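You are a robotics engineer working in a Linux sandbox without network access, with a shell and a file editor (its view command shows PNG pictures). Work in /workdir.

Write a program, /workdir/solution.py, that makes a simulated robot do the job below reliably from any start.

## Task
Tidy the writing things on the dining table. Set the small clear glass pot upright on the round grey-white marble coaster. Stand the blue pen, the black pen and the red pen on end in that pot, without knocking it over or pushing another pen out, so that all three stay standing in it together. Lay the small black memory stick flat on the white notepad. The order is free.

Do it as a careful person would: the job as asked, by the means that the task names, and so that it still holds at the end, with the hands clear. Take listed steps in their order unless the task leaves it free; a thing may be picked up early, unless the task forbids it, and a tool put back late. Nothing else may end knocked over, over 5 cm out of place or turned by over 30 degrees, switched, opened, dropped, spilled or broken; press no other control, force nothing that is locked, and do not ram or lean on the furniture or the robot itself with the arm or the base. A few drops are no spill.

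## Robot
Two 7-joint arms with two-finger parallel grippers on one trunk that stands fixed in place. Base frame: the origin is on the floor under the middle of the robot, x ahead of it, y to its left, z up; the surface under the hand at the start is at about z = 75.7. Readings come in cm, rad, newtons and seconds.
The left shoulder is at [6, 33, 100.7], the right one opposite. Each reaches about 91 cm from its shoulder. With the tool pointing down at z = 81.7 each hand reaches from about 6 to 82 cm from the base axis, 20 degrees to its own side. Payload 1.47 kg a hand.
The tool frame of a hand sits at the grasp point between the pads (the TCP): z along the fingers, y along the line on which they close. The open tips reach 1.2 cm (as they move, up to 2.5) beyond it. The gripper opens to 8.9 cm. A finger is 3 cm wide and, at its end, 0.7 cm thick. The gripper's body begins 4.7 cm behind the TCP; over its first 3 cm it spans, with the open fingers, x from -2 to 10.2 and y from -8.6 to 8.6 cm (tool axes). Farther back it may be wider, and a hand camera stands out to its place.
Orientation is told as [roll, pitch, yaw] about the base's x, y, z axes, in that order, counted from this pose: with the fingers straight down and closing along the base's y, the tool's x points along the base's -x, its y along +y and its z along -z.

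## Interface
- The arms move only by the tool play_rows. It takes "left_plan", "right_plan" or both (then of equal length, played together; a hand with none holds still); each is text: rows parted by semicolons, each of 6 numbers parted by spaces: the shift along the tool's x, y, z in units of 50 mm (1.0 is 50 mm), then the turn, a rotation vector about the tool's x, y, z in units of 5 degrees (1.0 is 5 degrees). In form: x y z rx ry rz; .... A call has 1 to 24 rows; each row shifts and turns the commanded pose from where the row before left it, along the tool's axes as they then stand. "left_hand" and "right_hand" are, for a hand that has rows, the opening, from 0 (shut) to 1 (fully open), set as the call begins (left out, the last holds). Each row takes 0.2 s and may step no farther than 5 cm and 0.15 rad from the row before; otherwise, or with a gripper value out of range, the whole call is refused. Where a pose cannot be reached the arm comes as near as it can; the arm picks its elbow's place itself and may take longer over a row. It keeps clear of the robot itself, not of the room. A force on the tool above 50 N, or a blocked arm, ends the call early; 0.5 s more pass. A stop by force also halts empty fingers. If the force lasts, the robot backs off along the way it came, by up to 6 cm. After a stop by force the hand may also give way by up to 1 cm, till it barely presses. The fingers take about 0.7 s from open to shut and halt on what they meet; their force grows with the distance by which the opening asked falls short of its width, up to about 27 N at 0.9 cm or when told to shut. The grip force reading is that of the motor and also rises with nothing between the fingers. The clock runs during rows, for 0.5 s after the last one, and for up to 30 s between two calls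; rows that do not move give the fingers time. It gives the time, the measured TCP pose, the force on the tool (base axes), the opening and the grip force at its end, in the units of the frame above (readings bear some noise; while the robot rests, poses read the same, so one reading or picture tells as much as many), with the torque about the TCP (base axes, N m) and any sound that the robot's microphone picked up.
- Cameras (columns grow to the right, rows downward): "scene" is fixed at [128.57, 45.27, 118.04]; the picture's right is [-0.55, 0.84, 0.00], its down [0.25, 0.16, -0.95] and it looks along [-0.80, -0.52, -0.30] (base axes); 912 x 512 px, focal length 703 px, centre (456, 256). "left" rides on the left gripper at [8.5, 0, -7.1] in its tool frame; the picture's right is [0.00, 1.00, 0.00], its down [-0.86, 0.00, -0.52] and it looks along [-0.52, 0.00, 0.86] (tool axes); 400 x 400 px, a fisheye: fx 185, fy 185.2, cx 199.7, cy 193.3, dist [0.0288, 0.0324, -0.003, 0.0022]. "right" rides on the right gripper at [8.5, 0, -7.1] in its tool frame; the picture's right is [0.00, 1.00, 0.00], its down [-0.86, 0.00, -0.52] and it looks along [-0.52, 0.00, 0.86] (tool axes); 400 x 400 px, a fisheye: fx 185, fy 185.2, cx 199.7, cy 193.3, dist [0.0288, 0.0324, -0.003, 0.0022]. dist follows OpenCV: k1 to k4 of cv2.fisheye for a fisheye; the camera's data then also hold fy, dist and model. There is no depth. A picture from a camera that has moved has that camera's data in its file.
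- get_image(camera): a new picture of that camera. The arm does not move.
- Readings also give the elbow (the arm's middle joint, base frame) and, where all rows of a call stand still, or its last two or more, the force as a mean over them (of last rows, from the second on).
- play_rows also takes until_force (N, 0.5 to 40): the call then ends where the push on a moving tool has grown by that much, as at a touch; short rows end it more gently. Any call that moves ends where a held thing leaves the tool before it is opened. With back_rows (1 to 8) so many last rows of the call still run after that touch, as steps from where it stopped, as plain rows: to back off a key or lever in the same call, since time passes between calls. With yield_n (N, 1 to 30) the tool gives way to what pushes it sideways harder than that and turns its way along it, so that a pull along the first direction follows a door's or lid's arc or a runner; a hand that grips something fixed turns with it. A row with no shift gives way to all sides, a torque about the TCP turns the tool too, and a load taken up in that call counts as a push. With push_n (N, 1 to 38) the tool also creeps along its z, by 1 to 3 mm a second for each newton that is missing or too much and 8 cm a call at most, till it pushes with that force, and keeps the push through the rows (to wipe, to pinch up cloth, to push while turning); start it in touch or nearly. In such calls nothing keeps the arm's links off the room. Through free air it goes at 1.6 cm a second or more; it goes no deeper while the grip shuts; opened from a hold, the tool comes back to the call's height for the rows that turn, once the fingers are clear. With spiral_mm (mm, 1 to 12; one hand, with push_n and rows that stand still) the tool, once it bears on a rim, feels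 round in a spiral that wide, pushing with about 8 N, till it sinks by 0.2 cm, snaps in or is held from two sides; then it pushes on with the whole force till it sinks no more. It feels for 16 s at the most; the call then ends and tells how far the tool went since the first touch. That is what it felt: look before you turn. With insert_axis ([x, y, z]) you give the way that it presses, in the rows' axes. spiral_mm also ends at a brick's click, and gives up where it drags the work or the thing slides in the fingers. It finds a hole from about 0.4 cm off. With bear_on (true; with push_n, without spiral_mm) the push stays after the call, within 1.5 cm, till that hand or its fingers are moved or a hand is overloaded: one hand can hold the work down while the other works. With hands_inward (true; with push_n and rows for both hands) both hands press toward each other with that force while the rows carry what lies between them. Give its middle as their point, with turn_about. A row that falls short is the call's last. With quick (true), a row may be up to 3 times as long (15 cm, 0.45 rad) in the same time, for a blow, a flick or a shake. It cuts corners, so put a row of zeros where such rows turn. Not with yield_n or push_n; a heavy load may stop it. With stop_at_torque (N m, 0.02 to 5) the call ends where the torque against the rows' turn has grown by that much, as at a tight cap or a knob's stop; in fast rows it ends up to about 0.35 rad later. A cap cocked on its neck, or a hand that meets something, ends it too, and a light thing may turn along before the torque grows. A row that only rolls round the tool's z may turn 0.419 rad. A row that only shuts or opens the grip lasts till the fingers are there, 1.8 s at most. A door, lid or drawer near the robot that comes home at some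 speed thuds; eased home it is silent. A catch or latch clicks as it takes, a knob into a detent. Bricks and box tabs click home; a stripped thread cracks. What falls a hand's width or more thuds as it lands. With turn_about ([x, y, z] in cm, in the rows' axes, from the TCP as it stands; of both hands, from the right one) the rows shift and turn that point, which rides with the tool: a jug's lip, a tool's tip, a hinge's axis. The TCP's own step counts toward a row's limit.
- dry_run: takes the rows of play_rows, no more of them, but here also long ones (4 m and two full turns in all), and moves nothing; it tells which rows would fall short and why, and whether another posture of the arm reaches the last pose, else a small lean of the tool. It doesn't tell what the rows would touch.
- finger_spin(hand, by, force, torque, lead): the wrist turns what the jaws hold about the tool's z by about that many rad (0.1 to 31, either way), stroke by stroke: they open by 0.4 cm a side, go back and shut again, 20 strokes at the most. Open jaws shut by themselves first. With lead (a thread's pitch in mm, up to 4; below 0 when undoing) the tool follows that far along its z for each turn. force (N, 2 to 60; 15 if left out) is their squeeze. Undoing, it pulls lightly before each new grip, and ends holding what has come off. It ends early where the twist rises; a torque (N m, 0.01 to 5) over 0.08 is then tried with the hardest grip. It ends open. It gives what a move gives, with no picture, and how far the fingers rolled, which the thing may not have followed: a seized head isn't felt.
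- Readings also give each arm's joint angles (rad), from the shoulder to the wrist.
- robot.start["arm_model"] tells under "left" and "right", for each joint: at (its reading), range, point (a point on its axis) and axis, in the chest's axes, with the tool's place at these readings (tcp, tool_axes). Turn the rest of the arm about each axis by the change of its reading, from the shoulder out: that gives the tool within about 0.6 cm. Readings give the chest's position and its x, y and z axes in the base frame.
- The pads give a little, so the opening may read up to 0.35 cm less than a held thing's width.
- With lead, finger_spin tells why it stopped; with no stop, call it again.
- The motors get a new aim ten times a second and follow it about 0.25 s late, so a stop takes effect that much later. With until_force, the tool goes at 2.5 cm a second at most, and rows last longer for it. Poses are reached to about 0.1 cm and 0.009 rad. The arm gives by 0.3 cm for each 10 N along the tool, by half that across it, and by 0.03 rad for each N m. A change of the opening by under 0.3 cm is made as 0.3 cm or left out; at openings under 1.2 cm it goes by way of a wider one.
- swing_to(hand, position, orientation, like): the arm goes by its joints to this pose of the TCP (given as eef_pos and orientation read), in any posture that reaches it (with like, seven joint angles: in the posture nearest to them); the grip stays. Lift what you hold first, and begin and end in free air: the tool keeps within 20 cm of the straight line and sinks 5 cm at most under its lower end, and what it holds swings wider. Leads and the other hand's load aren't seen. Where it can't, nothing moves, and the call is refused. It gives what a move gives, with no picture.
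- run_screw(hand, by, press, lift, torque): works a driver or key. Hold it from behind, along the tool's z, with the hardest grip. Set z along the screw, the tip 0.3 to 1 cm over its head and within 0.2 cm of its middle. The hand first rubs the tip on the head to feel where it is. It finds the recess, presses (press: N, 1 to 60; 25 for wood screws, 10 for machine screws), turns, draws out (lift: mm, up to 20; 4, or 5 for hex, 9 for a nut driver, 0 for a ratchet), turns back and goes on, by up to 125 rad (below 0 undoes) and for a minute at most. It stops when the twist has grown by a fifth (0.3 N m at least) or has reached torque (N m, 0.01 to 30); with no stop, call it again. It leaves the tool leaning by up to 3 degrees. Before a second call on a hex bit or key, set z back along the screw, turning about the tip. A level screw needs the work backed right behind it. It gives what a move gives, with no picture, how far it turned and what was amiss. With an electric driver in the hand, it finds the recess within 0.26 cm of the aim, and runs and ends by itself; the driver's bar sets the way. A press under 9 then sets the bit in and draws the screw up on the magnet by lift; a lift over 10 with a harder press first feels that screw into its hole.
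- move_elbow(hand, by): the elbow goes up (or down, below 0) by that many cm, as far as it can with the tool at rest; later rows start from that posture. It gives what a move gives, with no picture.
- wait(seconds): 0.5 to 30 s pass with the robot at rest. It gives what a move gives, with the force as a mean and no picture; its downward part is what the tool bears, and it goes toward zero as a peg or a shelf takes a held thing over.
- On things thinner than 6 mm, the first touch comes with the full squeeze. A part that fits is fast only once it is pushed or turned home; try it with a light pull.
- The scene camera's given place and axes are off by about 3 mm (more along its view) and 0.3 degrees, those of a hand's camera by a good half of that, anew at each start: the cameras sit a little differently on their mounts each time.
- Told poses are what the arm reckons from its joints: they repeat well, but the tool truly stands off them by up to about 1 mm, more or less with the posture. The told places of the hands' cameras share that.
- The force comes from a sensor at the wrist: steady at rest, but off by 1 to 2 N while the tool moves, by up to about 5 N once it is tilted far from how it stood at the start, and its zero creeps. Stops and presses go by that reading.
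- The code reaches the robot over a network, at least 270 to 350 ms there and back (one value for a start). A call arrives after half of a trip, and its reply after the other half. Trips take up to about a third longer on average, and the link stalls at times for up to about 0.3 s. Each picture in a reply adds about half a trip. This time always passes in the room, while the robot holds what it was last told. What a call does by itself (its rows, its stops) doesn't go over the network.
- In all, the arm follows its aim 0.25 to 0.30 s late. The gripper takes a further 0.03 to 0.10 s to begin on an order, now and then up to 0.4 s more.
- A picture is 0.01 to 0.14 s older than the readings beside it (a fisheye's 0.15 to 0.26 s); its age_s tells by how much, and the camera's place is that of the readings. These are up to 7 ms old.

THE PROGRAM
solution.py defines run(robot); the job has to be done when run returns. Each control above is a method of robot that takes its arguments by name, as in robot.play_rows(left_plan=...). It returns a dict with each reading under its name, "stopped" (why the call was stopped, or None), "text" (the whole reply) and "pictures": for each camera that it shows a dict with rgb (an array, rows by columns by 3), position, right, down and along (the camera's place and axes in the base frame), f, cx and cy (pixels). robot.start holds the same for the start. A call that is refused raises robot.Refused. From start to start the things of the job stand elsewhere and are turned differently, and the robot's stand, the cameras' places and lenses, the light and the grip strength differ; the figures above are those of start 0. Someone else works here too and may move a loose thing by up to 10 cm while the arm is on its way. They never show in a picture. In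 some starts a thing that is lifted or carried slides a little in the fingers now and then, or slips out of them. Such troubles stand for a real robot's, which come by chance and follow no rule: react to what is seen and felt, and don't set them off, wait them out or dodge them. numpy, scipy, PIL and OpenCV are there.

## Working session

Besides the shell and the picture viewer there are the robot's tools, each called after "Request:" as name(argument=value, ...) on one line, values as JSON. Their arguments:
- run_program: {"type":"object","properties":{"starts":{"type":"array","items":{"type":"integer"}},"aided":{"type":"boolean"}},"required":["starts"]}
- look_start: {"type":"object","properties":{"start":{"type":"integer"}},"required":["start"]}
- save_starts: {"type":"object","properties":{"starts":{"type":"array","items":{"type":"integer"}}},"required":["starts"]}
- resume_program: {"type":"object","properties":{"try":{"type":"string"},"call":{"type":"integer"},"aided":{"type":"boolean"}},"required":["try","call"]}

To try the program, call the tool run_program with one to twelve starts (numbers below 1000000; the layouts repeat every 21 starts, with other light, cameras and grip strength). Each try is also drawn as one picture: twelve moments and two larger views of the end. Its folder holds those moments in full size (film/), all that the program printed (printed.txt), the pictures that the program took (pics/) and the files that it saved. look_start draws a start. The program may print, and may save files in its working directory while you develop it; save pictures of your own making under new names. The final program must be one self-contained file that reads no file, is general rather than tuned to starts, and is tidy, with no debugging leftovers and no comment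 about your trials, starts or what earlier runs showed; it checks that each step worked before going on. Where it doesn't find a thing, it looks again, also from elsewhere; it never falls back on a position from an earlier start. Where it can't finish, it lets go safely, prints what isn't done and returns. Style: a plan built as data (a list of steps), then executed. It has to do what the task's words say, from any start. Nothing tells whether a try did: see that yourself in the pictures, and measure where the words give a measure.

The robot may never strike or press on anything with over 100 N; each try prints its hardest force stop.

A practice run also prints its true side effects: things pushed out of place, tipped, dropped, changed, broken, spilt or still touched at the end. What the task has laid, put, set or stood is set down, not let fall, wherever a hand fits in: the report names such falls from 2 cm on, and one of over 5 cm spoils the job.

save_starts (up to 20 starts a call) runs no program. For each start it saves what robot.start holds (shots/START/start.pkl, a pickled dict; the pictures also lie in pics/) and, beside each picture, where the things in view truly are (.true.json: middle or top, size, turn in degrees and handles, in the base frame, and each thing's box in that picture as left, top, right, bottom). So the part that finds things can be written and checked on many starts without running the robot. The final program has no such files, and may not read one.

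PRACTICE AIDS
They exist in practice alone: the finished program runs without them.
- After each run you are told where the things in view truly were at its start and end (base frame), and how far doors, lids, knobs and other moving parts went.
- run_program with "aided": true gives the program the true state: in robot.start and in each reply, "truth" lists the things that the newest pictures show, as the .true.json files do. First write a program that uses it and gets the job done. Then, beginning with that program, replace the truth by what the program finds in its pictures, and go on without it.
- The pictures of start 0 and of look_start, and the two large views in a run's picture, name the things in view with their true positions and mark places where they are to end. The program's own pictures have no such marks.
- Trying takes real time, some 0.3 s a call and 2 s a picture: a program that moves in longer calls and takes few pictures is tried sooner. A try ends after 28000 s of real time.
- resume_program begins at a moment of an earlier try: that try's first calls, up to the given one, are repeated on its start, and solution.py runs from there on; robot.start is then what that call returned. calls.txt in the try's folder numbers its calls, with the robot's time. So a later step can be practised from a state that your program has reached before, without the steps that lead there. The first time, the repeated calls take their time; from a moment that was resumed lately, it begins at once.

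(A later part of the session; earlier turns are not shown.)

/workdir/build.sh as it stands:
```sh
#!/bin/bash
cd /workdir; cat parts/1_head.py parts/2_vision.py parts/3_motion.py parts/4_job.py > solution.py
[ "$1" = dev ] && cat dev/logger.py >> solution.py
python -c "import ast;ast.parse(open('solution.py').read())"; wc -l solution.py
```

```bash
cd /workdir && cat parts/4_job*; cat dev/fan.py
```

```text
# ---------------------------------------------------------------- the job

CAMERA_IN_TOOL = np.array([8.5, 0.0, -7.1])
CAMERA_AXIS = np.array([-0.52, 0.0, 0.854])
SURVEY_SPOTS = ((40, 26), (62, 14))  # y to each arm's own side
SEARCH_SPOTS = ((42, 8), (70, 0), (48, 24), (48, -26), (70, -26), (28, -8), (66, 26), (28, 24), (30, -32))
CARRY_HEIGHT = 3.0
RELEASE_WIDTH = 2.4
LEANS = [(heading, angle) for heading in range(-180, 180, 15) for angle in (10.0, 18.0)]
BARREL_CORNER = 0.2  # a pen's barrel is squarish, so its corners stand out by this much
BRUSH = 0.25  # a pen on its way into the pot may brush the glass or another pen by this much
TRIES = 5


@dataclass
class Grasp:
    """A grip, relative to the thing: the tool's point `hold` comes to the thing's point `anchor`."""
    turn: float
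    tilt: float
    width: float
    anchor: tuple
    hold: tuple
    grip_width: float
    cost: float = 0.0

    def pose(self, place):
        frame = tool_frame(place.heading + self.turn, self.tilt)
        return place.point(*self.anchor) - frame @ self.hold, frame


@dataclass
class Hold:
    """What an arm has in its fingers, and the pose of the tool in which it took it."""
    name: str
    arm: Arm
    grasp: Grasp
    origin: Place
    position: np.ndarray
    frame: np.ndarray
    rod: Rod = None  # how a pen lies in the fingers, in tool axes


def pinch(turn, tilt, width, behind, aside, grip_width, cost):
    """A grip on a flat thing, with the fingertips' lowest edge on the table, `behind` the thing's middle."""
    anchor = -behind * bearing(turn) + aside * bearing(turn + 90.0)
    return Grasp(turn, tilt, width, tuple(anchor), (-FINGER_HALF_WIDTH, 0, finger_reach(width)), grip_width, cost)


def grasps_for(name):
    """All the grips that are worth trying on a thing; the cheaper the better."""
    if name == "pot":
        return [Grasp(turn, tilt, FULL_OPENING, (0, 0, POT_HEIGHT - 2.1), (0, 0, 0), 2 * POT_RADIUS, tilt / 25)
                for turn in range(0, 360, 20) for tilt in (0, 15, 30, 50)]
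    if name == "stick":
        across = [(turn, 4.2, STICK_WIDTH, 0.0) for turn in (0, 180)]
        lengthwise = [(turn, 7.3, STICK_LENGTH, 0.3) for turn in (90, 270)]
        return [pinch(turn, tilt, width, behind, 0, grip_width, cost + tilt / 60)
                for turn, width, grip_width, cost in across + lengthwise
                for tilt, behind in ((0, 1.5), (15, 0.85), (25, 0.45), (35, 0.2), (45, 0.0), (55, -0.2))]
    ends = ((0, PEN_LENGTH / 2 - 0.5, 0.0), (0, PEN_LENGTH / 2 - 1.5, 0.6), (180, PEN_LENGTH / 2 - PEN_CONE, 1.2))
    jaws = ((3.0, 0.0, 0.0), (2.1, 0.0, 0.4), (2.4, 0.35, 0.5), (2.4, -0.35, 0.5))
    return [pinch(turn, tilt, width, behind, aside, 2 * PEN_RADIUS, end_cost + jaw_cost + tilt_cost)
            for turn, behind, end_cost in ends for width, aside, jaw_cost in jaws
            for tilt, tilt_cost in ((10, 0.0), (20, 0.4), (0, 0.5), (30, 1.5))]


def viewpoints(eye, target, cost=0.0):
    """Ways to hold a hand's camera at a point so that it has the target well in view."""
    sight, ways = (target - eye) / np.linalg.norm(target - eye), []
    for heading in range(0, 360, 30):
        for tilt in (-45, -30, 0, 12, 28, 55, 75):
            frame = tool_frame(heading, tilt)
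            off_axis = math.degrees(math.acos(min(sight @ frame @ CAMERA_AXIS, 1)))
            by_fingers = max(-0.3 - sight @ frame[:, 0], 0)
            if off_axis < 36 and by_fingers < 0.3:
                position = eye - frame @ CAMERA_IN_TOOL
                ways.append(Way(frame, [position], cost + max(off_axis - 20, 0) / 30 + 3 * by_fingers))
    return ways


def has_moved(name, before, after, distance):
    turned = abs(wrapped(after.heading - before.heading)) if name in PENS + ("stick",) else 0.0
    return level_distance(before.foot, after.foot) > distance or turned > 10 * distance


def at_height(point, height):
    return np.array([point[0], point[1], height])


class Job:
    """What is known of the table, and the things that the robot can do there."""

    def __init__(self, robot):
        self.rig = Rig(robot)
        self.places = {}  # things that rest on the table, the coaster or the notepad
        self.potted = {}  # pens that stand in the pot, measured from its foot
        self.lost = {}  # where things were last known to be
        self.parked = {}  # the posture in which each arm waits
        self.failed = []  # ways that have not worked since a thing was last let go
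        self.hold = None
        self.eyes = Eyes(self.places)

    # ---- choosing and making moves

    def potted_spheres(self):
        pot = self.places.get("pot")
        return np.vstack([NO_SPHERES] + [rod.moved(pot.foot).spheres() for rod in self.potted.values() if pot])

    def obstacles(self, arm, without=(), other_parked=False):
        other = self.rig.other(arm)
        spheres = self.rig.spheres_to_avoid(other, self.parked.get(other) if other_parked else None)
        places = {name: place for name, place in self.places.items() if name not in without}
        return Obstacles(places, spheres if "pot" in without else np.vstack([spheres, self.potted_spheres()]))

    def rank(self, ways, arms, without=(), from_here=False):
        """The ways that one of the arms can follow without touching anything, the best first."""
        ranked = []
        for arm in arms:
            obstacles, free = self.obstacles(arm, without, other_parked=not from_here), []
            for way in ways:
                legs = [np.linspace(a, b, 2 + int(np.linalg.norm(b - a) / 1.5))
                        for a, b in zip(way.points, way.points[1:] or way.points)]
                spheres = placed(hand_spheres(way.width), np.vstack(legs) + 0.3 * UP, way.frame)
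                gap = obstacles.gaps(spheres).min()
                if gap > 0.05 and (spheres[..., 2] - spheres[..., 3])[:, PLATE_SPHERES:].min() > TABLE:
                    free.append(replace(way, cost=way.cost + 2 * max(0.8 - gap, 0)))
            ranked += arm.rate(free, obstacles, from_here)
        for way in ranked:
            way.cost += sum(way.resembles(other) for other in self.failed)
        return sorted(ranked, key=lambda way: way.cost)

    def travel(self, arm, joints):
        route = arm.route(joints, self.obstacles(arm))
        for posture in route or ():
            arm.swing(posture)
        return route is not None

    def begin(self, ways, purpose, make_room=True):
        """Bring an arm to the beginning of the best way that it can get to, the other arm being parked."""
        for way in ways[:10]:
            if make_room:
                self.park(self.rig.other(way.arm))
            try:
                if self.travel(way.arm, way.joints):
                    return way
            except Trouble:
                self.failed.append(way)
                raise
        raise Trouble(f"no clear way to {purpose}")

    def park(self, arm):
        """Bring an arm to its own side of the table, from where its camera watches the other hand."""
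        if arm in self.parked and np.linalg.norm(arm.chain.forward(self.parked[arm])[0][0] - arm.position) < 2:
            return
        middle = self.places["coaster"].foot if "coaster" in self.places else np.array([55.0, 0.0, TABLE])
        ways = [way for x in (52, 44, 36) for y in (44, 36)
                for way in viewpoints(np.array([x, y * arm.outward, TABLE + 27]), middle + 15 * UP, (52 - x) / 16)]
        ways = [way for way in ways if way.points[0][1] * arm.outward > 31 and way.points[0][2] > TABLE + 22]
        self.parked[arm] = self.begin(self.rank(ways, [arm]), f"park the {arm.side} arm", make_room=False).joints
        if arm.width < FULL_OPENING - 1 and not (self.hold and self.hold.arm is arm):
            arm.grip(FULL_OPENING)

    # ---- looking

    def look_down_on(self, spot, height=23.0):
        """A picture from above a spot, or from as near to that as an arm can come."""
        spot = at_height(spot, TABLE)
        ways = [way for back, up in ((0, 0), (5, 0), (10, 4), (18, 8))
                for way in viewpoints(spot + (-back, 0, height + up), spot, back / 4)]
        ways = self.rank(ways, self.rig.arms)
        ways.sort(key=lambda way: way.cost + 0.01 * np.linalg.norm(way.arm.position - spot))
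        return self.begin(ways, "look at the table").arm.look()

    def both_views(self, arm):
        return [arm.look(), self.rig.other(arm).look()]

    def survey(self):
        """Look over the whole table with both hand cameras, and note where everything is."""
        views = [arm.view(self.rig.reading["pictures"][arm.side]) for arm in self.rig.arms]
        self.take_stock(["bowl"], views)
        for arm in self.rig.arms:
            for x, y in SURVEY_SPOTS:
                spot = np.array([x, y * arm.outward, TABLE])
                ways = self.rank(viewpoints(spot + 32 * UP, spot), [arm])
                if any(self.travel(arm, way.joints) for way in ways):
                    views.append(arm.look())
            self.park(arm)
        self.take_stock(PATTERNS, views)

    def take_stock(self, names, views):
        """Note where things are; where one is not surely recognised, note where to look for it first."""
        for name in names:
            self.places[name], sure = self.eyes.likeliest(name, views, TABLE_MIDDLE, 70.0 if name == "bowl" else 56.0)
            if not sure:
                self.forget(name)

    def observe(self, name, views, reach=14.0):
        """Look for a thing round its last place; note and return where it is, or None."""
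        seen = self.eyes.find(name, views, self.places[name].foot, reach)
        if seen:
            self.places[name] = seen
        return seen

    def forget(self, name):
        if name in self.places:
            self.lost[name] = self.places.pop(name).foot

    def known(self, name):
        """Where a thing is. If that isn't known, it is looked for: first where it was, then all over the table."""
        if name not in self.places:
            for spot in ([self.lost[name]] if name in self.lost else []) + list(SEARCH_SPOTS):
                seen = self.eyes.find(name, [self.look_down_on(spot, 26.0)], spot, 28.0)
                if seen:
                    self.places[name] = seen
                    break
            else:
                raise Trouble(f"the {name} is nowhere to be seen")
        return self.places[name]

    def inspect(self, name, target):
        """Look at a target and at what should be on it or in it."""
        if target == "pot":
            name, target = "pot", "coaster"
        view = self.look_down_on(self.known(target).foot)
        for each in (target, name):
            seen = self.eyes.find(each, [view], self.places[target].foot, 16.0)
            if seen:
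                self.places[each] = seen
            elif each in self.places and level_distance(self.places[each].foot, view.position) < 16:
                self.forget(each)
                self.known(each)
                view = self.look_down_on(self.places[each].foot)
        if name == "pot" and "pot" in self.places:
            self.count_pens(view)

    def count_pens(self, view):
        """Note how the pens stand in the pot. One that is missed may be behind another, so look from the sides too."""
        pot = self.places["pot"]
        for name in PENS:
            expected = self.potted.get(name)
            rod = None if name in self.places else self.eyes.find_potted(name, view, expected)
            for aside in (-9.0, 9.0):
                if expected and not rod:
                    rod = self.eyes.find_potted(name, self.look_down_on(pot.foot + (0, aside, 0)), expected)
            if rod:
                self.potted[name] = rod.moved(-pot.foot)
            elif expected:
                del self.potted[name]
                self.lost[name] = pot.foot

    def is_at(self, name, target):
        if target == "pot":
            return name in self.potted
        if name not in self.places or target not in self.places:
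            return False
        return outside(target, self.places[target], self.places[name].foot) < -3.3

    # ---- taking and letting go

    def take(self, name, ways_for):
        """Come down on a thing in stages, looking each time, and grip it."""
        stages = (11.0, 7.0, 4.5) if name == "pot" else (9.0, 5.0, 2.3)
        for _ in range(TRIES):
            aim = self.known(name)
            ways = ways_for(aim, stages[0])
            if not ways:
                break
            way = self.begin(ways, f"take the {name}")
            arm, grasp = way.arm, way.detail
            for next_height in stages[1:] + (None,):
                seen = self.observe(name, [arm.look()])
                if not seen or has_moved(name, aim, seen, 1.5 if next_height == stages[1] else 0.7):
                    break
                aim = seen
                point, frame = grasp.pose(aim)
                if next_height is None and self.close_on(arm, name, grasp):
                    self.hold = Hold(name, arm, grasp, aim, arm.position, arm.frame)
                    self.forget(name)
                    return way
                if next_height is None or not arm.feel(point + next_height * UP, frame, 6.0, opening=grasp.width):
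                    self.failed.append(way)
                    break
            arm.rise(grasp.pose(aim)[0][2] + stages[0] - arm.position[2])
            if not seen:
                self.forget(name)
        self.forget(name)
        raise Trouble(f"could not get hold of the {name}")

    def close_on(self, arm, name, grasp):
        """Go down the last bit by touch and shut the fingers; tell whether they hold the thing."""
        point, frame = grasp.pose(self.places[name])
        if level_distance(point, arm.position) > 0.25:
            arm.slide(at_height(point, arm.position[2]), frame=frame)
        arm.feel(point if name == "pot" else point - 0.6 * UP, frame)
        if arm.position[2] - point[2] > 0.45:
            return False
        growth = (finger_reach(grasp.grip_width) - finger_reach(grasp.width)) * -frame[2, 2]
        if name != "pot" and growth > 0.15:
            arm.slide(arm.position + (growth + 0.05) * UP)
        arm.grip(0.0)
        if abs(arm.width - grasp.grip_width) < 0.45:
            return True
        arm.grip(grasp.width)
        return False

    def check_hold(self):
        """Raise trouble if the thing has left the fingers; it is then to be looked for under the hand."""
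        hold = self.hold
        if hold.arm.width < min(hold.grasp.grip_width - 0.5, 4.0):
            self.lost[hold.name] = hold.arm.position
            hold.arm.load, self.hold = NO_SPHERES, None
            raise Trouble(f"the {hold.name} slipped out of the fingers")

    def let_go(self, opening):
        arm = self.hold.arm
        arm.grip(opening)
        self.lost[self.hold.name] = arm.position
        arm.load, self.hold, self.failed = NO_SPHERES, None, []

    def put_back(self):
< truncated lines 322-335 >
...tion, TABLE))
        self.let_go(self.hold.grasp.width)

    def recover(self):
        """After trouble: free the fingers and lift both hands off the table."""
        for way_out in (self.check_hold, self.put_back, self.put_down):
            try:
                if self.hold:
                    way_out()
            except Trouble as trouble:
                print(trouble)
        for arm in self.rig.arms:
            arm.rise(TABLE + 14 - arm.position[2])

    # ---- the stick and the pot

    def spots_for(self, target):
        """Points where a thing may be put, each with its cost: on the target, or else where both arms can reach."""
        place, height = self.places[target], SHAPES[target][0][3]
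        offsets = [(0, 0)] + ([(a, b) for a in (-5, 5) for b in (-2.5, 2.5)] if target == "notepad" else [])
        spots = [(place.point(a, b, height), math.hypot(a, b) / 5) for a, b in offsets]
        for x in (48, 56, 64, 72):
            row = np.array([(x, y, TABLE) for y in range(-12, 13, 2)])
            room = np.min([outside(name, self.places[name], row) for name in self.places], 0)
            if room.max() > 5.0:
                spots.append((row[room.argmax()], 20.0))
        return spots

    def put(self, name, target):
        """Take a thing and set it down on a flat target, carrying it low and level."""
        def ways_for(place, hover):
            ways, pens, spots = [], self.potted_spheres(), self.spots_for(target)
            for grasp in grasps_for(name):
                point, frame = grasp.pose(place)
                hand = placed(hand_spheres(grasp.width), point + np.arange(0, hover, 1.5)[:, None] * UP, frame)
                if len(pens) and sphere_gaps(hand, pens).min() < 0.2:
                    continue
                for spot, cost in spots:
                    end, high = point + spot - place.foot, TABLE + CARRY_HEIGHT + point[2] - place.foot[2]
                    points = [point + hover * UP, point, at_height(point, high), at_height(end, high), end,
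                              end + hover * UP]
                    ways.append(Way(frame, points, grasp.cost + cost, grasp.width, grasp))
            return self.rank(ways, self.rig.arms, without=(name,))

        self.known(target)
        self.known(name)
        if self.is_at(name, target):
            return
        way = self.take(name, ways_for)
        hold = self.hold
        arm, offset = hold.arm, hold.position - hold.origin.foot
        spot = way.points[4] - way.points[1] + hold.origin.foot
        self.carry(spot, target if spot[2] > TABLE + 0.4 else None, offset)
        self.let_go(hold.grasp.width)
        self.places[name] = Place(at_height(arm.position - offset, spot[2]), hold.origin.heading)
        arm.rise(9.0)

    def carry(self, spot, target, offset):
        """Carry what is held to a spot in short legs, watching it and the target, and lower it until it rests.

        The offset leads from the thing's foot to the TCP. A pot that slides down in the fingers could
        shove the coaster, so one leg ends where the pot has only just come over the coaster's edge.
        """
        arm, name = self.hold.arm, self.hold.name
        arm.slide(at_height(arm.position, TABLE + CARRY_HEIGHT + offset[2]), step=1.0)
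        for _ in range(4 * TRIES):
            self.check_hold()
            if name == "pot":
                offset = arm.position - self.eyes.find_carried(arm.look(), arm.position - offset)
                arm.rise(TABLE + CARRY_HEIGHT + offset[2] - arm.position[2])
            if target and level_distance(arm.position - offset, spot) < 1.0:
                spot = spot + self.shift_of(target, arm.position - offset)
            distance = level_distance(arm.position - offset, spot)
            if distance < 1.0:
                touched = not arm.feel(spot + offset - 0.7 * UP)
                self.check_hold()
                if not touched:
                    raise Trouble(f"the {name} did not come to rest")
                return
            leg = distance if name != "pot" or distance < 7.5 else min(distance - 6.7, 14.0)
            over = at_height(spot + offset, arm.position[2])
            if not self.rank([Way(arm.frame, [arm.position, over, spot + offset], width=arm.width)], [arm],
                             from_here=True):
                raise Trouble(f"no clear way to set the {name} down")
            arm.slide(arm.position + (over - arm.position) * leg / distance, step=2.0)
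        raise Trouble(f"the {name} did not get there")

    def shift_of(self, target, foot):
        """How far a target has moved, seen past the thing that is held over it with its foot at this point."""
        views, before = self.both_views(self.hold.arm), self.places[target].foot
        if self.hold.name == "pot":
            for view in views:
                view.hide(np.array([(*(foot + up * UP), POT_RADIUS) for up in (1.5, 3.0, 5.0)]))
        if not self.observe(target, views, 12.0):
            self.forget(target)
            raise Trouble(f"the {target} is no longer where it was")
        return self.places[target].foot - before

    # ---- the pens

    def stand(self, name, target):
        """Pinch a pen near one end, turn it upright, lower it into the pot and let it lean there."""
        def ways_for(place, hover):
            poses = [(grasp, *grasp.pose(place)) for grasp in grasps_for(name)]
            ways = [Way(frame, [point + hover * UP, point], grasp.cost, grasp.width, grasp)
                    for grasp, point, frame in poses]
            return self.rank(ways, self.rig.arms, without=(name,)) or self.rank(ways, self.rig.arms, without=PENS)

        self.known(target)
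        self.take(name, ways_for)
        hold, arm = self.hold, self.hold.arm
        sense = 1 if hold.grasp.turn == 0 else -1
        near, far = ((hold.origin.point(sense * half, up=PEN_RADIUS) - arm.position) @ arm.frame * [1, 0, 1]
                     for half in (-PEN_LENGTH / 2, PEN_LENGTH / 2))
        hold.rod = Rod(far, (near - far) / np.linalg.norm(near - far), sense > 0)
        arm.rise(9.0)
        for _ in range(3):
            self.check_hold()
            arm.load = hold.rod.spheres(9)
            ways = self.rank(self.ways_into_pot(LEANS), [arm], without=(target,))
            way = self.begin(ways, f"bring the {name} to the pot")
            if self.insert(way):
                self.potted[name] = self.pen_in_hand().moved(-self.places[target].foot)
                self.let_go(RELEASE_WIDTH)
                back = arm.position - 3 * arm.frame[:, 2] + 1.5 * UP
                arm.slide(back, back + 8 * UP, step=1.5)
                return
            self.failed.append(way)
            axis = self.pen_in_hand().axis
            arm.slide(arm.position + axis * max((way.points[0] - arm.position) @ axis, 0.0), step=1.0)
        raise Trouble(f"the {name} would not go into the pot")

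    def pen_in_hand(self):
        self.check_hold()
        return self.hold.rod.moved(self.hold.arm.position, self.hold.arm.frame)

    def ways_into_pot(self, leans):
        """Ways to lower the held pen into the pot, one for each lean (heading and angle) away from the hand.

        Let go there, the pen tips against the far side of the rim. Its lower end goes where pen and
        fingers keep farthest from the glass and the other pens: down to the floor if there is room,
        or else to a little above it.
        """
        rod, floor, depth = self.hold.rod, self.places["pot"].point(up=POT_FLOOR), POT_HEIGHT - POT_FLOOR
        rim = np.column_stack([floor + depth * UP + 2.7 * bearing(np.arange(0, 360, 6.0)), np.full(60, 0.2)])
        others = np.vstack([rim, self.potted_spheres()]) + (0, 0, 0, BARREL_CORNER)
        fingers = hand_spheres(RELEASE_WIDTH)[:FINGER_SPHERES]
        tilt_in_hand = math.degrees(math.atan2(-rod.axis[2], -rod.axis[0]))
        spots = np.array([(a, b) for a, b in lattice((0.25, 0.1), 21) if math.hypot(a, b) < 2.2 and a < 0.3])
        shortfalls, ways = np.arange(4) * 0.5, []
        for heading, angle in leans:
            frame = tool_frame(heading + 180, angle + tilt_in_hand - 90)
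            axis = frame @ rod.axis
            tcps = floor + spots @ [bearing(heading), bearing(heading + 90.0)] - frame @ rod.end
            pen = placed(rod.spheres(), tcps, frame)
            to_wall = np.where(pen[..., 2] < floor[2] + depth, POT_INSIDE - level_distance(pen, floor) - pen[..., 3], 9)
            to_fingers = sphere_gaps(placed(fingers, tcps[:, None] + np.outer((0, 2, 4), axis), frame), others)
            gaps = np.minimum(np.minimum(to_wall, sphere_gaps(pen, others)), to_fingers.min((1, 2))[:, None])
            room = np.stack([gaps[:, first:].min(1) for first in range(len(shortfalls))], 1)
            worth = np.minimum(room, 0.8) - 0.12 * shortfalls - 0.05 * spots[:, :1] - 0.03 * np.abs(spots[:, 1:])
            best, short = np.unravel_index(worth.argmax(), worth.shape)
            if room[best, short] > -BRUSH:
                spread = sum(abs(wrapped(heading - heading_of(other.axis))) for other in self.potted.values())
                cost = -6 * worth[best, short] + (spread / 200 if self.potted else abs(wrapped(heading)) / 60)
                points = [tcps[best] + along * axis for along in (13.0, depth + 1.5, shortfalls[short])]
                ways.append(Way(frame, points, cost, RELEASE_WIDTH, (heading, angle)))
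        return ways

    def insert(self, way):
        """Lower the held pen to just above the rim, then into the pot, aiming anew each time; tell whether it is in."""
        aim = self.line_up(way, pot_in_sight=False)
        if not aim or not way.arm.feel(aim.points[1], aim.frame, force=2.0):
            return False
        aim = self.line_up(way, pot_in_sight=True)
        return bool(aim) and self.lower(aim)

    def line_up(self, way, pot_in_sight):
        """Look at pen and pot and bring the pen in line; returns the way as it now has to be, or None."""
        hold, arm, pot = self.hold, way.arm, self.places["pot"]
        self.check_hold()
        views = self.both_views(arm)
        hold.rod = self.eyes.find_held(hold.name, views, hold.rod, arm.position, arm.frame)
        if pot_in_sight:
            seen = self.eyes.find("pot", views, pot.foot, 12.0)
            if not seen or has_moved("pot", pot, seen, 0.9):
                self.forget("pot")
                raise Trouble("the pot is no longer where it was")
            aside = arm.frame[:, 1] * (1, 1, 0)  # from so low down, only the sideways place is seen well
            self.places["pot"] = Place(pot.foot + aside * ((seen.foot - pot.foot) @ aside))
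        aims = self.rank(self.ways_into_pot([way.detail]), [arm], without=("pot",), from_here=True)
        if not aims or np.linalg.norm(aims[0].frame - arm.frame) > 0.35:
            return None
        aim = aims[0]
        axis, (_, over, end) = aim.frame @ hold.rod.axis, aim.points
        in_line = end + axis * max((arm.position - end) @ axis, (over - end) @ axis)
        if np.linalg.norm(in_line - arm.position) > 0.3:
            arm.slide(in_line, frame=aim.frame, step=1.0)
        return aim

    def lower(self, aim):
        """Lower the pen by touch. If it catches on the rim, ease it inward; if on another pen, outward."""
        arm, end, pot = aim.arm, aim.points[2], self.places["pot"]
        for _ in range(3):
            axis = aim.frame @ self.hold.rod.axis
            if arm.feel(end + 1.5 * axis, aim.frame, force=1.5, step=0.3):
                arm.feel(end - 0.5 * axis, force=1.5, step=0.2)
            pen = self.pen_in_hand()
            height = pen.end[2] - pot.foot[2]
            if height < POT_FLOOR + 2.0:
                return True
            on_rim = height + PEN_CONE * pen.tip_down > POT_HEIGHT - 0.7
            ease = bearing(heading_of(pot.foot - pen.end)) * (0.18 if on_rim else -0.12)
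            arm.slide(arm.position + 0.4 * axis + ease)
            end = end + ease
        return False


@dataclass
class Step:
    """One line of the plan: an action that brings a thing onto or into a target, once another step is done."""
    action: object
    thing: str
    target: str
    after: "Step" = None


def make_plan(job):
    """The stick and the pot go first; then the pens, those nearest to the pot while it is still empty."""
    def distance_to_coaster(pen):
        if pen not in job.places or "coaster" not in job.places:
            return math.inf
        return level_distance(job.places[pen].foot, job.places["coaster"].foot)

    pot = Step(job.put, "pot", "coaster")
    pens = [Step(job.stand, pen, "pot", after=pot) for pen in sorted(PENS, key=distance_to_coaster)]
    return [Step(job.put, "stick", "notepad"), pot, *pens]


def attempt(job, action, *arguments):
    """Do something; after trouble, say so and get the hands free. Tells whether it went without trouble."""
    try:
        action(*arguments)
        return True
    except Trouble as trouble:
        print(trouble)
    try:
        job.recover()
    except Trouble as trouble:
        print(trouble)
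    return False


def carry_out(job, plan):
    """Work through the plan, looking at each result, until a last look shows all of it done."""
    def is_done(step):
        return job.is_at(step.thing, step.target)

    for _ in range(3):
        for step in plan:
            for _ in range(3):
                if is_done(step) or step.after and not is_done(step.after):
                    break
                attempt(job, step.action, step.thing, step.target)
                attempt(job, job.inspect, step.thing, step.target)
        attempt(job, job.inspect, plan[0].thing, plan[0].target)
        if all(map(is_done, plan)):
            break
    return [step for step in plan if not is_done(step)]


def run(robot):
    job = Job(robot)
    attempt(job, job.survey)
    for name in ("notepad", "coaster", "pot", "stick", *PENS):
        attempt(job, job.known, name)
    undone = carry_out(job, make_plan(job))
    for arm in job.rig.arms:
        attempt(job, job.park, arm)
    for step in undone:
        print(f"Not done: the {step.thing} is not {'in' if step.target == 'pot' else 'on'} the {step.target}.")
    if not undone:
        print("All done.")

# ---- development only: set the pens nearly upright against the rim, in a fan
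def _w(self,leans):
    rod, floor = self.hold.rod, self.places["pot"].point(up=POT_FLOOR); k=len(self.potted)
    tilt_in_hand = math.degrees(math.atan2(-rod.axis[2], -rod.axis[0])); ways=[]
    for heading,angle in leans:
        if angle!=10 or abs(heading)>45: continue
        out=bearing(float((0,105,-105)[k])); frame=Rotation.from_rotvec(np.radians(8)*np.cross(UP,out)).as_matrix()@tool_frame(heading+180,tilt_in_hand-90)
        axis=frame@rod.axis; tcp=floor+0.7*out-frame@rod.end
        ways.append(Way(frame,[tcp+a*axis for a in (13.,7.8,0.)],abs(heading)/60,RELEASE_WIDTH,(heading,angle)))
    return ways
Job.ways_into_pot=_w
```

```bash
cd /workdir && sed -n 318,340p parts/4_job.py; ./build.sh; awk 'length>120{print FILENAME": "FNR": "length}' parts/*; python -m pyflakes solution.py 2>&1 | head; grep -n "truth\|open(" solution.py
```

```text
        self.lost[self.hold.name] = arm.position
        arm.load, self.hold, self.failed = NO_SPHERES, None, []

    def put_back(self):
        """Set what is held down where it was taken."""
        hold, arm = self.hold, self.hold.arm
        if hold.rod:
            arm.rise(TABLE + 26 - arm.position[2])
            for way in arm.rate([Way(hold.frame, [hold.position + 15 * UP, hold.position])], self.obstacles(arm)):
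                self.travel(arm, way.joints)
        arm.rise(hold.position[2] + CARRY_HEIGHT - arm.position[2])
        arm.slide(at_height(hold.position, arm.position[2]), frame=hold.frame)
        self.put_down()

    def put_down(self):
        """Set what is held down on whatever is below it."""
        self.check_hold()
        self.hold.arm.feel(at_height(self.hold.arm.position, TABLE))
        self.let_go(self.hold.grasp.width)

    def recover(self):
        """After trouble: free the fingers and lift both hands off the table."""
        for way_out in (self.check_hold, self.put_back, self.put_down):
1396 solution.py
python3.13: No module named pyflakes
```

Request:
run_program(starts=[105,106,107,108,109,110,111,112,113,114,115,116])

```text
start 105: the program ran to its end; ended at 277 s after 126 calls; force stops 0; side effects: none; picture: runs/019_start105/film.png
truly, at the start (base frame, cm): yoghurt pot middle [45.4, 27.7, 79.1], turned 9.0 degrees; marble coaster middle [67.8, 2.5, 76.3], turned 70.0 degrees; pen middle [52.9, -36.1, 76.2], turned -63.0 degrees; pen middle [46.9, 3.8, 76.2], turned 30.0 degrees; pen middle [47.3, -10.7, 76.2], turned 98.0 degrees; memory stick middle [81.2, 0.5, 76.2], turned -93.0 degrees; notepad middle [70.8, -32.3, 76.1], turned 180.0 degrees
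truly, at the end (base frame, cm): yoghurt pot middle [67.8, 2.6, 80.3], turned 11.0 degrees; marble coaster middle [67.8, 2.5, 76.3], turned 70.0 degrees; pen middle [67.4, 1.8, 83.2], turned -119.0 degrees; pen middle [68.7, 3.7, 82.7], turned -176.0 degrees; pen middle [68.7, 2.3, 83.2], turned -134.0 degrees; memory stick middle [70.7, -32.3, 77.0], turned -93.0 degrees; notepad middle [70.8, -32.3, 76.1], turned 180.0 degrees; fruit bowl middle [74.7, 55.6, 94.0], turned -58.0 degrees
All done.

start 106: the program ran to its end; ended at 293 s after 130 calls; force stops 0; side effects: none; picture: runs/019_start106/film.png
truly, at the start (base frame, cm): yoghurt pot middle [50.4, 32.9, 79.1], turned 74.0 degrees; marble coaster middle [46.4, 15.5, 76.3], turned 158.0 degrees; pen middle [42.7, -29.7, 76.2], turned 89.0 degrees; pen middle [31.9, 21.8, 76.2], turned -68.0 degrees; pen middle [35.4, -20.3, 76.2], turned 10.0 degrees; memory stick middle [69.1, 6.3, 76.2], turned -88.0 degrees; notepad middle [55.4, -21.2, 76.1], turned 7.0 degrees
truly, at the end (base frame, cm): yoghurt pot middle [46.2, 15.9, 80.3], turned 75.0 degrees; marble coaster middle [46.4, 15.5, 76.3], turned 158.0 degrees; pen middle [47.1, 17.0, 82.7], turned 177.0 degrees; pen middle [47.2, 15.8, 82.5], turned 178.0 degrees; pen middle [47.1, 14.5, 82.8], turned 178.0 degrees; memory stick middle [55.3, -21.5, 77.0], turned -89.0 degrees; notepad middle [55.4, -21.2, 76.1], turned 7.0 degrees; fruit bowl middle [58.0, 60.7, 94.0], turned -53.0 degrees; comb middle [74.4, 30.7, 76.0], turned -16.0 degrees
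All done.

start 107: the program ran to its end; ended at 324 s after 150 calls; force stops 0; side effects: none; picture: runs/019_start107/film.png
truly, at the start (base frame, cm): yoghurt pot middle [33.3, 27.2, 79.1], turned -3.0 degrees; marble coaster middle [56.7, 8.2, 76.3], turned -74.0 degrees; pen middle [44.3, -6.7, 76.2], turned -74.0 degrees; pen middle [39.6, 21.8, 76.2], turned -177.0 degrees; pen middle [32.3, -2.3, 76.2], turned 152.0 degrees; memory stick middle [69.8, 9.1, 76.2], turned -88.0 degrees; notepad middle [62.4, -24.0, 76.1], turned -125.0 degrees
truly, at the end (base frame, cm): yoghurt pot middle [56.8, 8.1, 80.3], turned -4.0 degrees; marble coaster middle [56.7, 8.2, 76.3], turned -74.0 degrees; pen middle [57.7, 8.5, 82.5], turned -177.0 degrees; pen middle [57.8, 7.3, 82.6], turned -176.0 degrees; pen middle [57.3, 9.7, 83.0], turned 179.0 degrees; memory stick middle [62.4, -23.7, 77.0], turned -89.0 degrees; notepad middle [62.4, -24.0, 76.1], turned -125.0 degrees; comb middle [75.1, 33.5, 76.0], turned -16.0 degrees; fruit bowl middle [58.7, 63.5, 94.0], turned -53.0 degrees; lip balm middle [86.4, -12.8, 77.2], turned -88.0 degrees
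the black pen slipped out of the fingers
All done.

start 108: the program ran to its end; ended at 297 s after 128 calls; force stops 0; side effects: none; picture: runs/019_start108/film.png
truly, at the start (base frame, cm): yoghurt pot middle [60.9, 22.8, 79.1], turned 62.0 degrees; marble coaster middle [57.4, 7.1, 76.3], turned -64.0 degrees; pen middle [46.8, -16.1, 76.2], turned -165.0 degrees; pen middle [35.2, 11.9, 76.2], turned -53.0 degrees; pen middle [40.0, -6.1, 76.2], turned 146.0 degrees; memory stick middle [73.6, 6.8, 76.2], turned -85.0 degrees; notepad middle [67.6, -26.3, 76.1], turned -139.0 degrees; fruit bowl middle [59.5, 60.4, 94.0], turned -50.0 degrees
truly, at the end (base frame, cm): yoghurt pot middle [57.4, 6.8, 80.3], turned 61.0 degrees; marble coaster middle [57.5, 7.1, 76.3], turned -64.0 degrees; pen middle [57.9, 5.2, 83.0], turned 170.0 degrees; pen middle [58.5, 7.6, 82.7], turned 165.0 degrees; pen middle [58.4, 6.4, 82.5], turned 165.0 degrees; memory stick middle [67.5, -26.2, 77.0], turned -85.0 degrees; notepad middle [67.6, -26.3, 76.1], turned -139.0 degrees; fruit bowl middle [59.5, 60.4, 94.0], turned -50.0 degrees; comb middle [77.6, 31.4, 76.0], turned -13.0 degrees
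All done.

start 109: the program ran to its end; ended at 325 s after 149 calls; force stops 0; side effects: none; picture: runs/019_start109/film.png
truly, at the start (base frame, cm): yoghurt pot middle [70.4, 29.4, 79.1], turned -10.0 degrees; marble coaster middle [64.1, 0.6, 76.3], turned 21.0 degrees; pen middle [49.6, -32.0, 76.2], turned -170.0 degrees; pen middle [41.1, 20.0, 76.2], turned -66.0 degrees; pen middle [43.5, -5.3, 76.2], turned -134.0 degrees; memory stick middle [78.5, 1.5, 76.2], turned -96.0 degrees; notepad middle [71.8, -30.3, 76.1], turned 127.0 degrees
truly, at the end (base frame, cm): yoghurt pot middle [64.0, 0.7, 80.3], turned 4.0 degrees; marble coaster middle [64.1, 0.6, 76.3], turned 21.0 degrees; pen middle [64.3, 2.5, 83.3], turned 14.0 degrees; pen middle [65.1, -0.1, 82.7], turned -169.0 degrees; pen middle [65.0, 1.2, 82.5], turned -171.0 degrees; memory stick middle [71.6, -30.2, 77.0], turned -96.0 degrees; notepad middle [71.8, -30.3, 76.1], turned 127.0 degrees; fruit bowl middle [75.1, 56.9, 94.0], turned -61.0 degrees
the pot slipped out of the fingers
All done.

start 110: the program ran to its end; ended at 266 s after 122 calls; force stops 0; side effects: none; picture: runs/019_start110/film.png
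truly, at the start (base frame, cm): yoghurt pot middle [67.7, 31.9, 79.1], turned -74.0 degrees; marble coaster middle [63.0, 17.3, 76.3], turned -67.0 degrees; pen middle [65.6, -26.3, 76.2], turned -10.0 degrees; pen middle [49.0, 35.8, 76.2], turned 155.0 degrees; pen middle [63.2, 5.0, 76.2], turned 13.0 degrees; memory stick middle [75.2, 3.6, 76.2], turned -95.0 degrees; notepad middle [72.5, -17.1, 76.1], turned -95.0 degrees
truly, at the end (base frame, cm): yoghurt pot middle [62.9, 17.2, 80.3], turned -74.0 degrees; marble coaster middle [63.0, 17.3, 76.3], turned -67.0 degrees; pen middle [63.4, 15.9, 82.9], turned 177.0 degrees; pen middle [63.9, 18.1, 82.7], turned 171.0 degrees; pen middle [63.8, 16.9, 82.5], turned 172.0 degrees; memory stick middle [72.5, -17.0, 77.0], turned -95.0 degrees; notepad middle [72.5, -17.1, 76.1], turned -95.0 degrees; fruit bowl middle [70.3, 58.9, 94.0], turned -60.0 degrees; comb middle [83.2, 27.3, 76.0], turned -23.0 degrees; lip balm middle [89.3, -20.0, 77.2], turned -95.0 degrees
All done.

start 111: the program ran to its end; ended at 285 s after 130 calls; force stops 0; side effects: none; picture: runs/019_start111/film.png
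truly, at the start (base frame, cm): yoghurt pot middle [44.6, 33.4, 79.1], turned -119.0 degrees; marble coaster middle [55.0, 6.2, 76.3], turned 96.0 degrees; pen middle [64.5, -27.6, 76.2], turned 15.0 degrees; pen middle [32.0, 25.7, 76.2], turned -149.0 degrees; pen middle [39.5, -7.4, 76.2], turned 85.0 degrees; memory stick middle [73.4, 10.6, 76.2], turned -83.0 degrees; notepad middle [76.6, -15.5, 76.1], turned 99.0 degrees
truly, at the end (base frame, cm): yoghurt pot middle [55.1, 6.5, 80.3], turned -119.0 degrees; marble coaster middle [55.0, 6.2, 76.3], turned 96.0 degrees; pen middle [55.7, 4.9, 83.2], turned 177.0 degrees; pen middle [56.2, 7.4, 82.8], turned 165.0 degrees; pen middle [56.0, 6.1, 82.5], turned 163.0 degrees; memory stick middle [76.5, -15.4, 77.0], turned -86.0 degrees; notepad middle [76.6, -15.5, 76.1], turned 99.0 degrees; comb middle [76.6, 35.3, 76.0], turned -11.0 degrees; fruit bowl middle [57.7, 63.8, 94.0], turned -48.0 degrees
All done.

start 112: the program ran to its end; ended at 277 s after 124 calls; force stops 0; side effects: none; picture: runs/019_start112/film.png
truly, at the start (base frame, cm): yoghurt pot middle [44.4, 10.0, 79.1], turned 100.0 degrees; marble coaster middle [56.9, 9.6, 76.3], turned -7.0 degrees; pen middle [60.0, -20.3, 76.2], turned 113.0 degrees; pen middle [37.5, 19.7, 76.2], turned 10.0 degrees; pen middle [27.9, 3.5, 76.2], turned 161.0 degrees; memory stick middle [71.9, 11.8, 76.2], turned -83.0 degrees; notepad middle [74.7, -17.0, 76.1], turned 0.0 degrees
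truly, at the end (base frame, cm): yoghurt pot middle [56.7, 9.5, 80.3], turned 99.0 degrees; marble coaster middle [56.9, 9.6, 76.3], turned -7.0 degrees; pen middle [57.1, 7.9, 83.0], turned 176.0 degrees; pen middle [57.6, 8.9, 82.6], turned 172.0 degrees; pen middle [57.8, 10.2, 82.6], turned 172.0 degrees; memory stick middle [74.6, -16.8, 77.0], turned -84.0 degrees; notepad middle [74.7, -17.0, 76.1], turned 0.0 degrees; comb middle [75.0, 36.6, 76.0], turned -11.0 degrees; fruit bowl middle [56.0, 64.9, 94.0], turned -48.0 degrees
All done.

start 113: the program ran to its end; ended at 291 s after 135 calls; force stops 0; side effects: none; picture: runs/019_start113/film.png
truly, at the start (base frame, cm): yoghurt pot middle [55.3, 31.7, 79.1], turned 140.0 degrees; marble coaster middle [60.9, -2.4, 76.3], turned 150.0 degrees; pen middle [53.4, -35.1, 76.2], turned -174.0 degrees; pen middle [41.5, 9.7, 76.2], turned 67.0 degrees; pen middle [29.3, -22.1, 76.2], turned -171.0 degrees; memory stick middle [75.8, -0.8, 76.2], turned -96.0 degrees; notepad middle [73.9, -30.4, 76.1], turned 35.0 degrees
truly, at the end (base frame, cm): yoghurt pot middle [61.0, -2.3, 80.3], turned 141.0 degrees; marble coaster middle [60.9, -2.4, 76.3], turned 150.0 degrees; pen middle [62.2, -3.3, 83.0], turned 4.0 degrees; pen middle [62.0, -2.1, 82.5], turned -177.0 degrees; pen middle [61.7, -1.0, 82.9], turned 178.0 degrees; memory stick middle [73.8, -30.2, 77.0], turned -96.0 degrees; notepad middle [73.9, -30.4, 76.1], turned 35.0 degrees; fruit bowl middle [72.4, 54.6, 94.0], turned -61.0 degrees; lip balm middle [89.3, -24.7, 77.2], turned -96.0 degrees; comb middle [84.5, 22.6, 76.0], turned -24.0 degrees
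All done.

start 114: the program ran to its end; ended at 301 s after 136 calls; force stops 0; side effects: none; picture: runs/019_start114/film.png
truly, at the start (base frame, cm): yoghurt pot middle [53.3, 27.0, 79.1], turned 23.0 degrees; marble coaster middle [51.6, 6.1, 76.3], turned 51.0 degrees; pen middle [48.6, -35.1, 76.2], turned -96.0 degrees; pen middle [37.9, 25.2, 76.2], turned -29.0 degrees; pen middle [31.4, -0.6, 76.2], turned -107.0 degrees; memory stick middle [73.6, -3.9, 76.2], turned -91.0 degrees; notepad middle [66.5, -34.9, 76.1], turned 51.0 degrees
truly, at the end (base frame, cm): yoghurt pot middle [51.7, 6.1, 80.3], turned 22.0 degrees; marble coaster middle [51.6, 6.1, 76.3], turned 51.0 degrees; pen middle [52.0, 4.5, 83.1], turned 176.0 degrees; pen middle [52.8, 6.7, 82.6], turned 168.0 degrees; pen middle [52.6, 5.5, 82.5], turned 169.0 degrees; memory stick middle [66.3, -34.7, 77.0], turned -92.0 degrees; notepad middle [66.5, -34.9, 76.1], turned 51.0 degrees; fruit bowl middle [65.0, 50.9, 94.0], turned -56.0 degrees
All done.

start 115: the program ran to its end; ended at 344 s after 145 calls; force stops 0; side effects: none; picture: runs/019_start115/film.png
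truly, at the start (base frame, cm): yoghurt pot middle [55.6, 33.7, 79.1], turned 174.0 degrees; marble coaster middle [59.2, 13.6, 76.3], turned 13.0 degrees; pen middle [46.5, -9.4, 76.2], turned 5.0 degrees; pen middle [41.2, 13.2, 76.2], turned 155.0 degrees; pen middle [31.7, 2.1, 76.2], turned -84.0 degrees; memory stick middle [71.9, 15.0, 76.2], turned -84.0 degrees; notepad middle [67.0, -13.3, 76.1], turned 102.0 degrees
truly, at the end (base frame, cm): yoghurt pot middle [59.3, 14.0, 80.3], turned 178.0 degrees; marble coaster middle [59.2, 13.6, 76.3], turned 13.0 degrees; pen middle [60.1, 15.3, 82.8], turned 179.0 degrees; pen middle [60.3, 14.0, 82.5], turned -176.0 degrees; pen middle [60.2, 12.8, 82.8], turned -176.0 degrees; memory stick middle [66.9, -13.1, 77.0], turned -83.0 degrees; notepad middle [67.0, -13.3, 76.1], turned 102.0 degrees; comb middle [75.5, 39.8, 76.0], turned -12.0 degrees; fruit bowl middle [56.9, 68.4, 94.0], turned -49.0 degrees
the left arm was stopped on its way
the blue pen slipped out of the fingers
All done.

start 116: the program ran to its end; ended at 273 s after 125 calls; force stops 0; side effects: none; picture: runs/019_start116/film.png
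truly, at the start (base frame, cm): yoghurt pot middle [53.3, 33.1, 79.1], turned 121.0 degrees; marble coaster middle [60.7, 6.6, 76.3], turned -88.0 degrees; pen middle [45.2, -30.2, 76.2], turned 177.0 degrees; pen middle [45.2, 22.5, 76.2], turned 99.0 degrees; pen middle [30.6, 19.8, 76.2], turned -115.0 degrees; memory stick middle [73.4, 5.1, 76.2], turned -94.0 degrees; notepad middle [66.2, -23.1, 76.1], turned -117.0 degrees
truly, at the end (base frame, cm): yoghurt pot middle [60.7, 6.7, 80.3], turned 121.0 degrees; marble coaster middle [60.7, 6.6, 76.3], turned -88.0 degrees; pen middle [60.7, 5.0, 83.3], turned -45.0 degrees; pen middle [61.6, 6.6, 82.6], turned 173.0 degrees; pen middle [61.7, 7.7, 82.8], turned 170.0 degrees; memory stick middle [66.2, -23.1, 77.0], turned -95.0 degrees; notepad middle [66.2, -23.1, 76.1], turned -117.0 degrees; fruit bowl middle [67.3, 60.2, 94.0], turned -59.0 degrees; comb middle [80.9, 28.9, 76.0], turned -22.0 degrees; lip balm middle [88.0, -18.2, 77.2], turned -94.0 degrees
All done.
```

View /workdir/runs/019_start109/film.png

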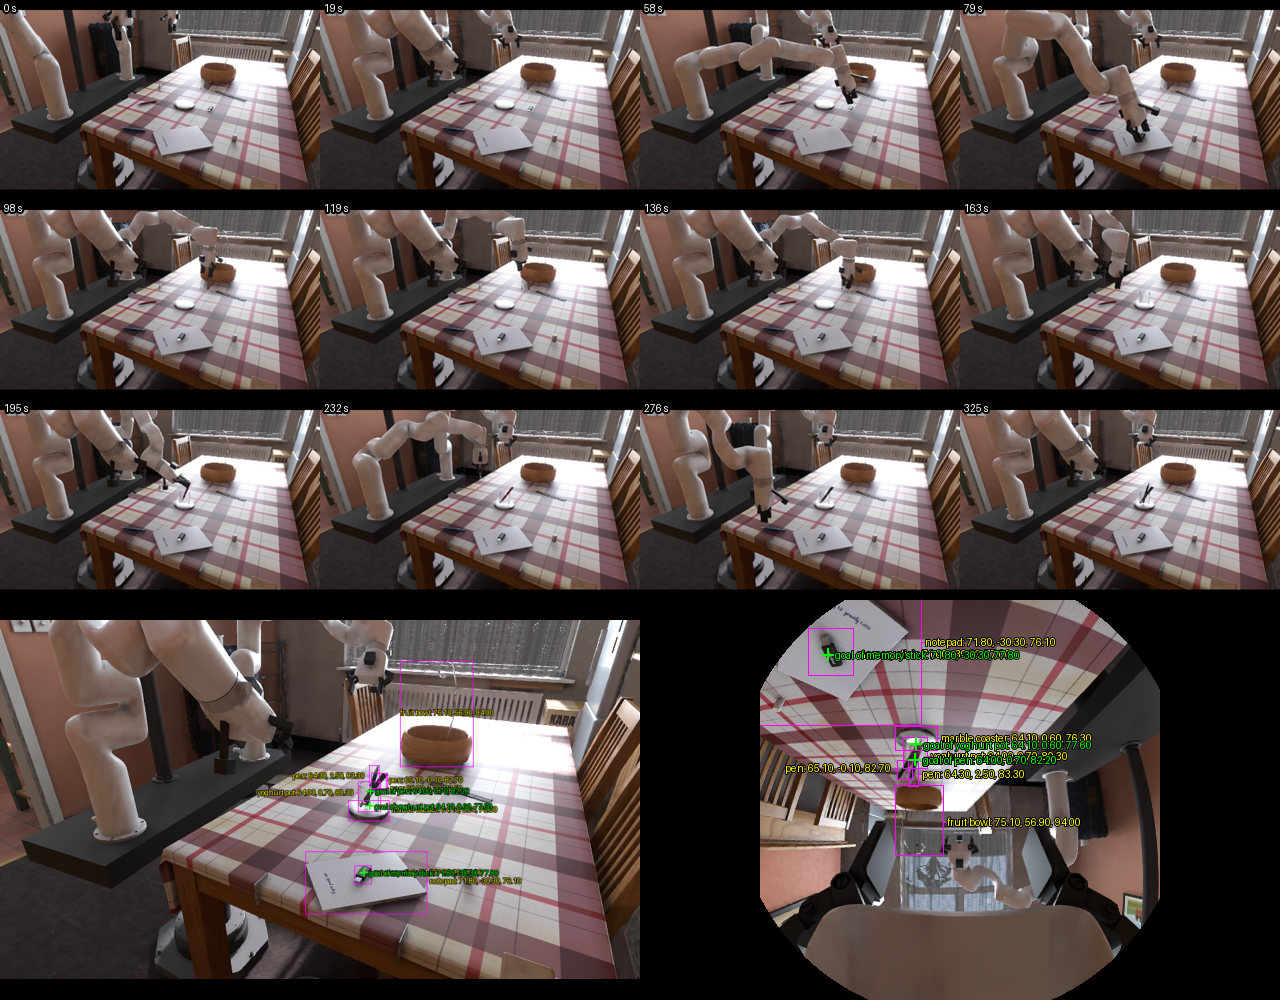

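```bash
cd /workdir && ls runs/019_start109 runs/019_start109/film; cut -c1-170 runs/019_start109/calls.txt | sed -n 25,70p
```

```text
runs/019_start109:
calls.txt
film
film.png
pics
printed.txt
solution.py

runs/019_start109/film:
00_0s.png
01_19s.png
02_58s.png
03_79s.png
04_98s.png
05_119s.png
06_136s.png
07_163s.png
08_195s.png
09_232s.png
10_276s.png
11_325s.png
25 74.0 s get_image
26 74.5 s get_image
27 77.5 s play_rows
28 79.1 s play_rows
29 80.8 s play_rows
30 82.4 s swing_to
31 82.8 s get_image
32 87.7 s swing_to
33 89.1 s play_rows
34 90.6 s swing_to
35 92.8 s swing_to
36 95.0 s swing_to
37 95.3 s get_image
38 98.2 s play_rows
39 98.6 s get_image
40 101.1 s play_rows
41 101.5 s get_image
42 104.6 s play_rows
43 106.8 s play_rows
44 108.3 s play_rows
45 108.6 s get_image
46 110.0 s play_rows
47 111.7 s play_rows
48 113.2 s play_rows
49 116.1 s swing_to
50 116.5 s get_image
51 119.5 s swing_to
52 119.8 s get_image
53 124.6 s swing_to
54 125.0 s get_image
55 128.1 s play_rows
56 128.5 s get_image
57 130.8 s play_rows
58 131.2 s get_image
59 134.4 s play_rows
60 136.4 s play_rows
61 137.9 s play_rows
62 138.3 s get_image
63 141.2 s play_rows
64 141.6 s get_image
65 144.7 s play_rows
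66 145.2 s get_image
67 147.3 s play_rows
68 147.7 s get_image
69 148.5 s get_image
70 149.1 s get_image
```

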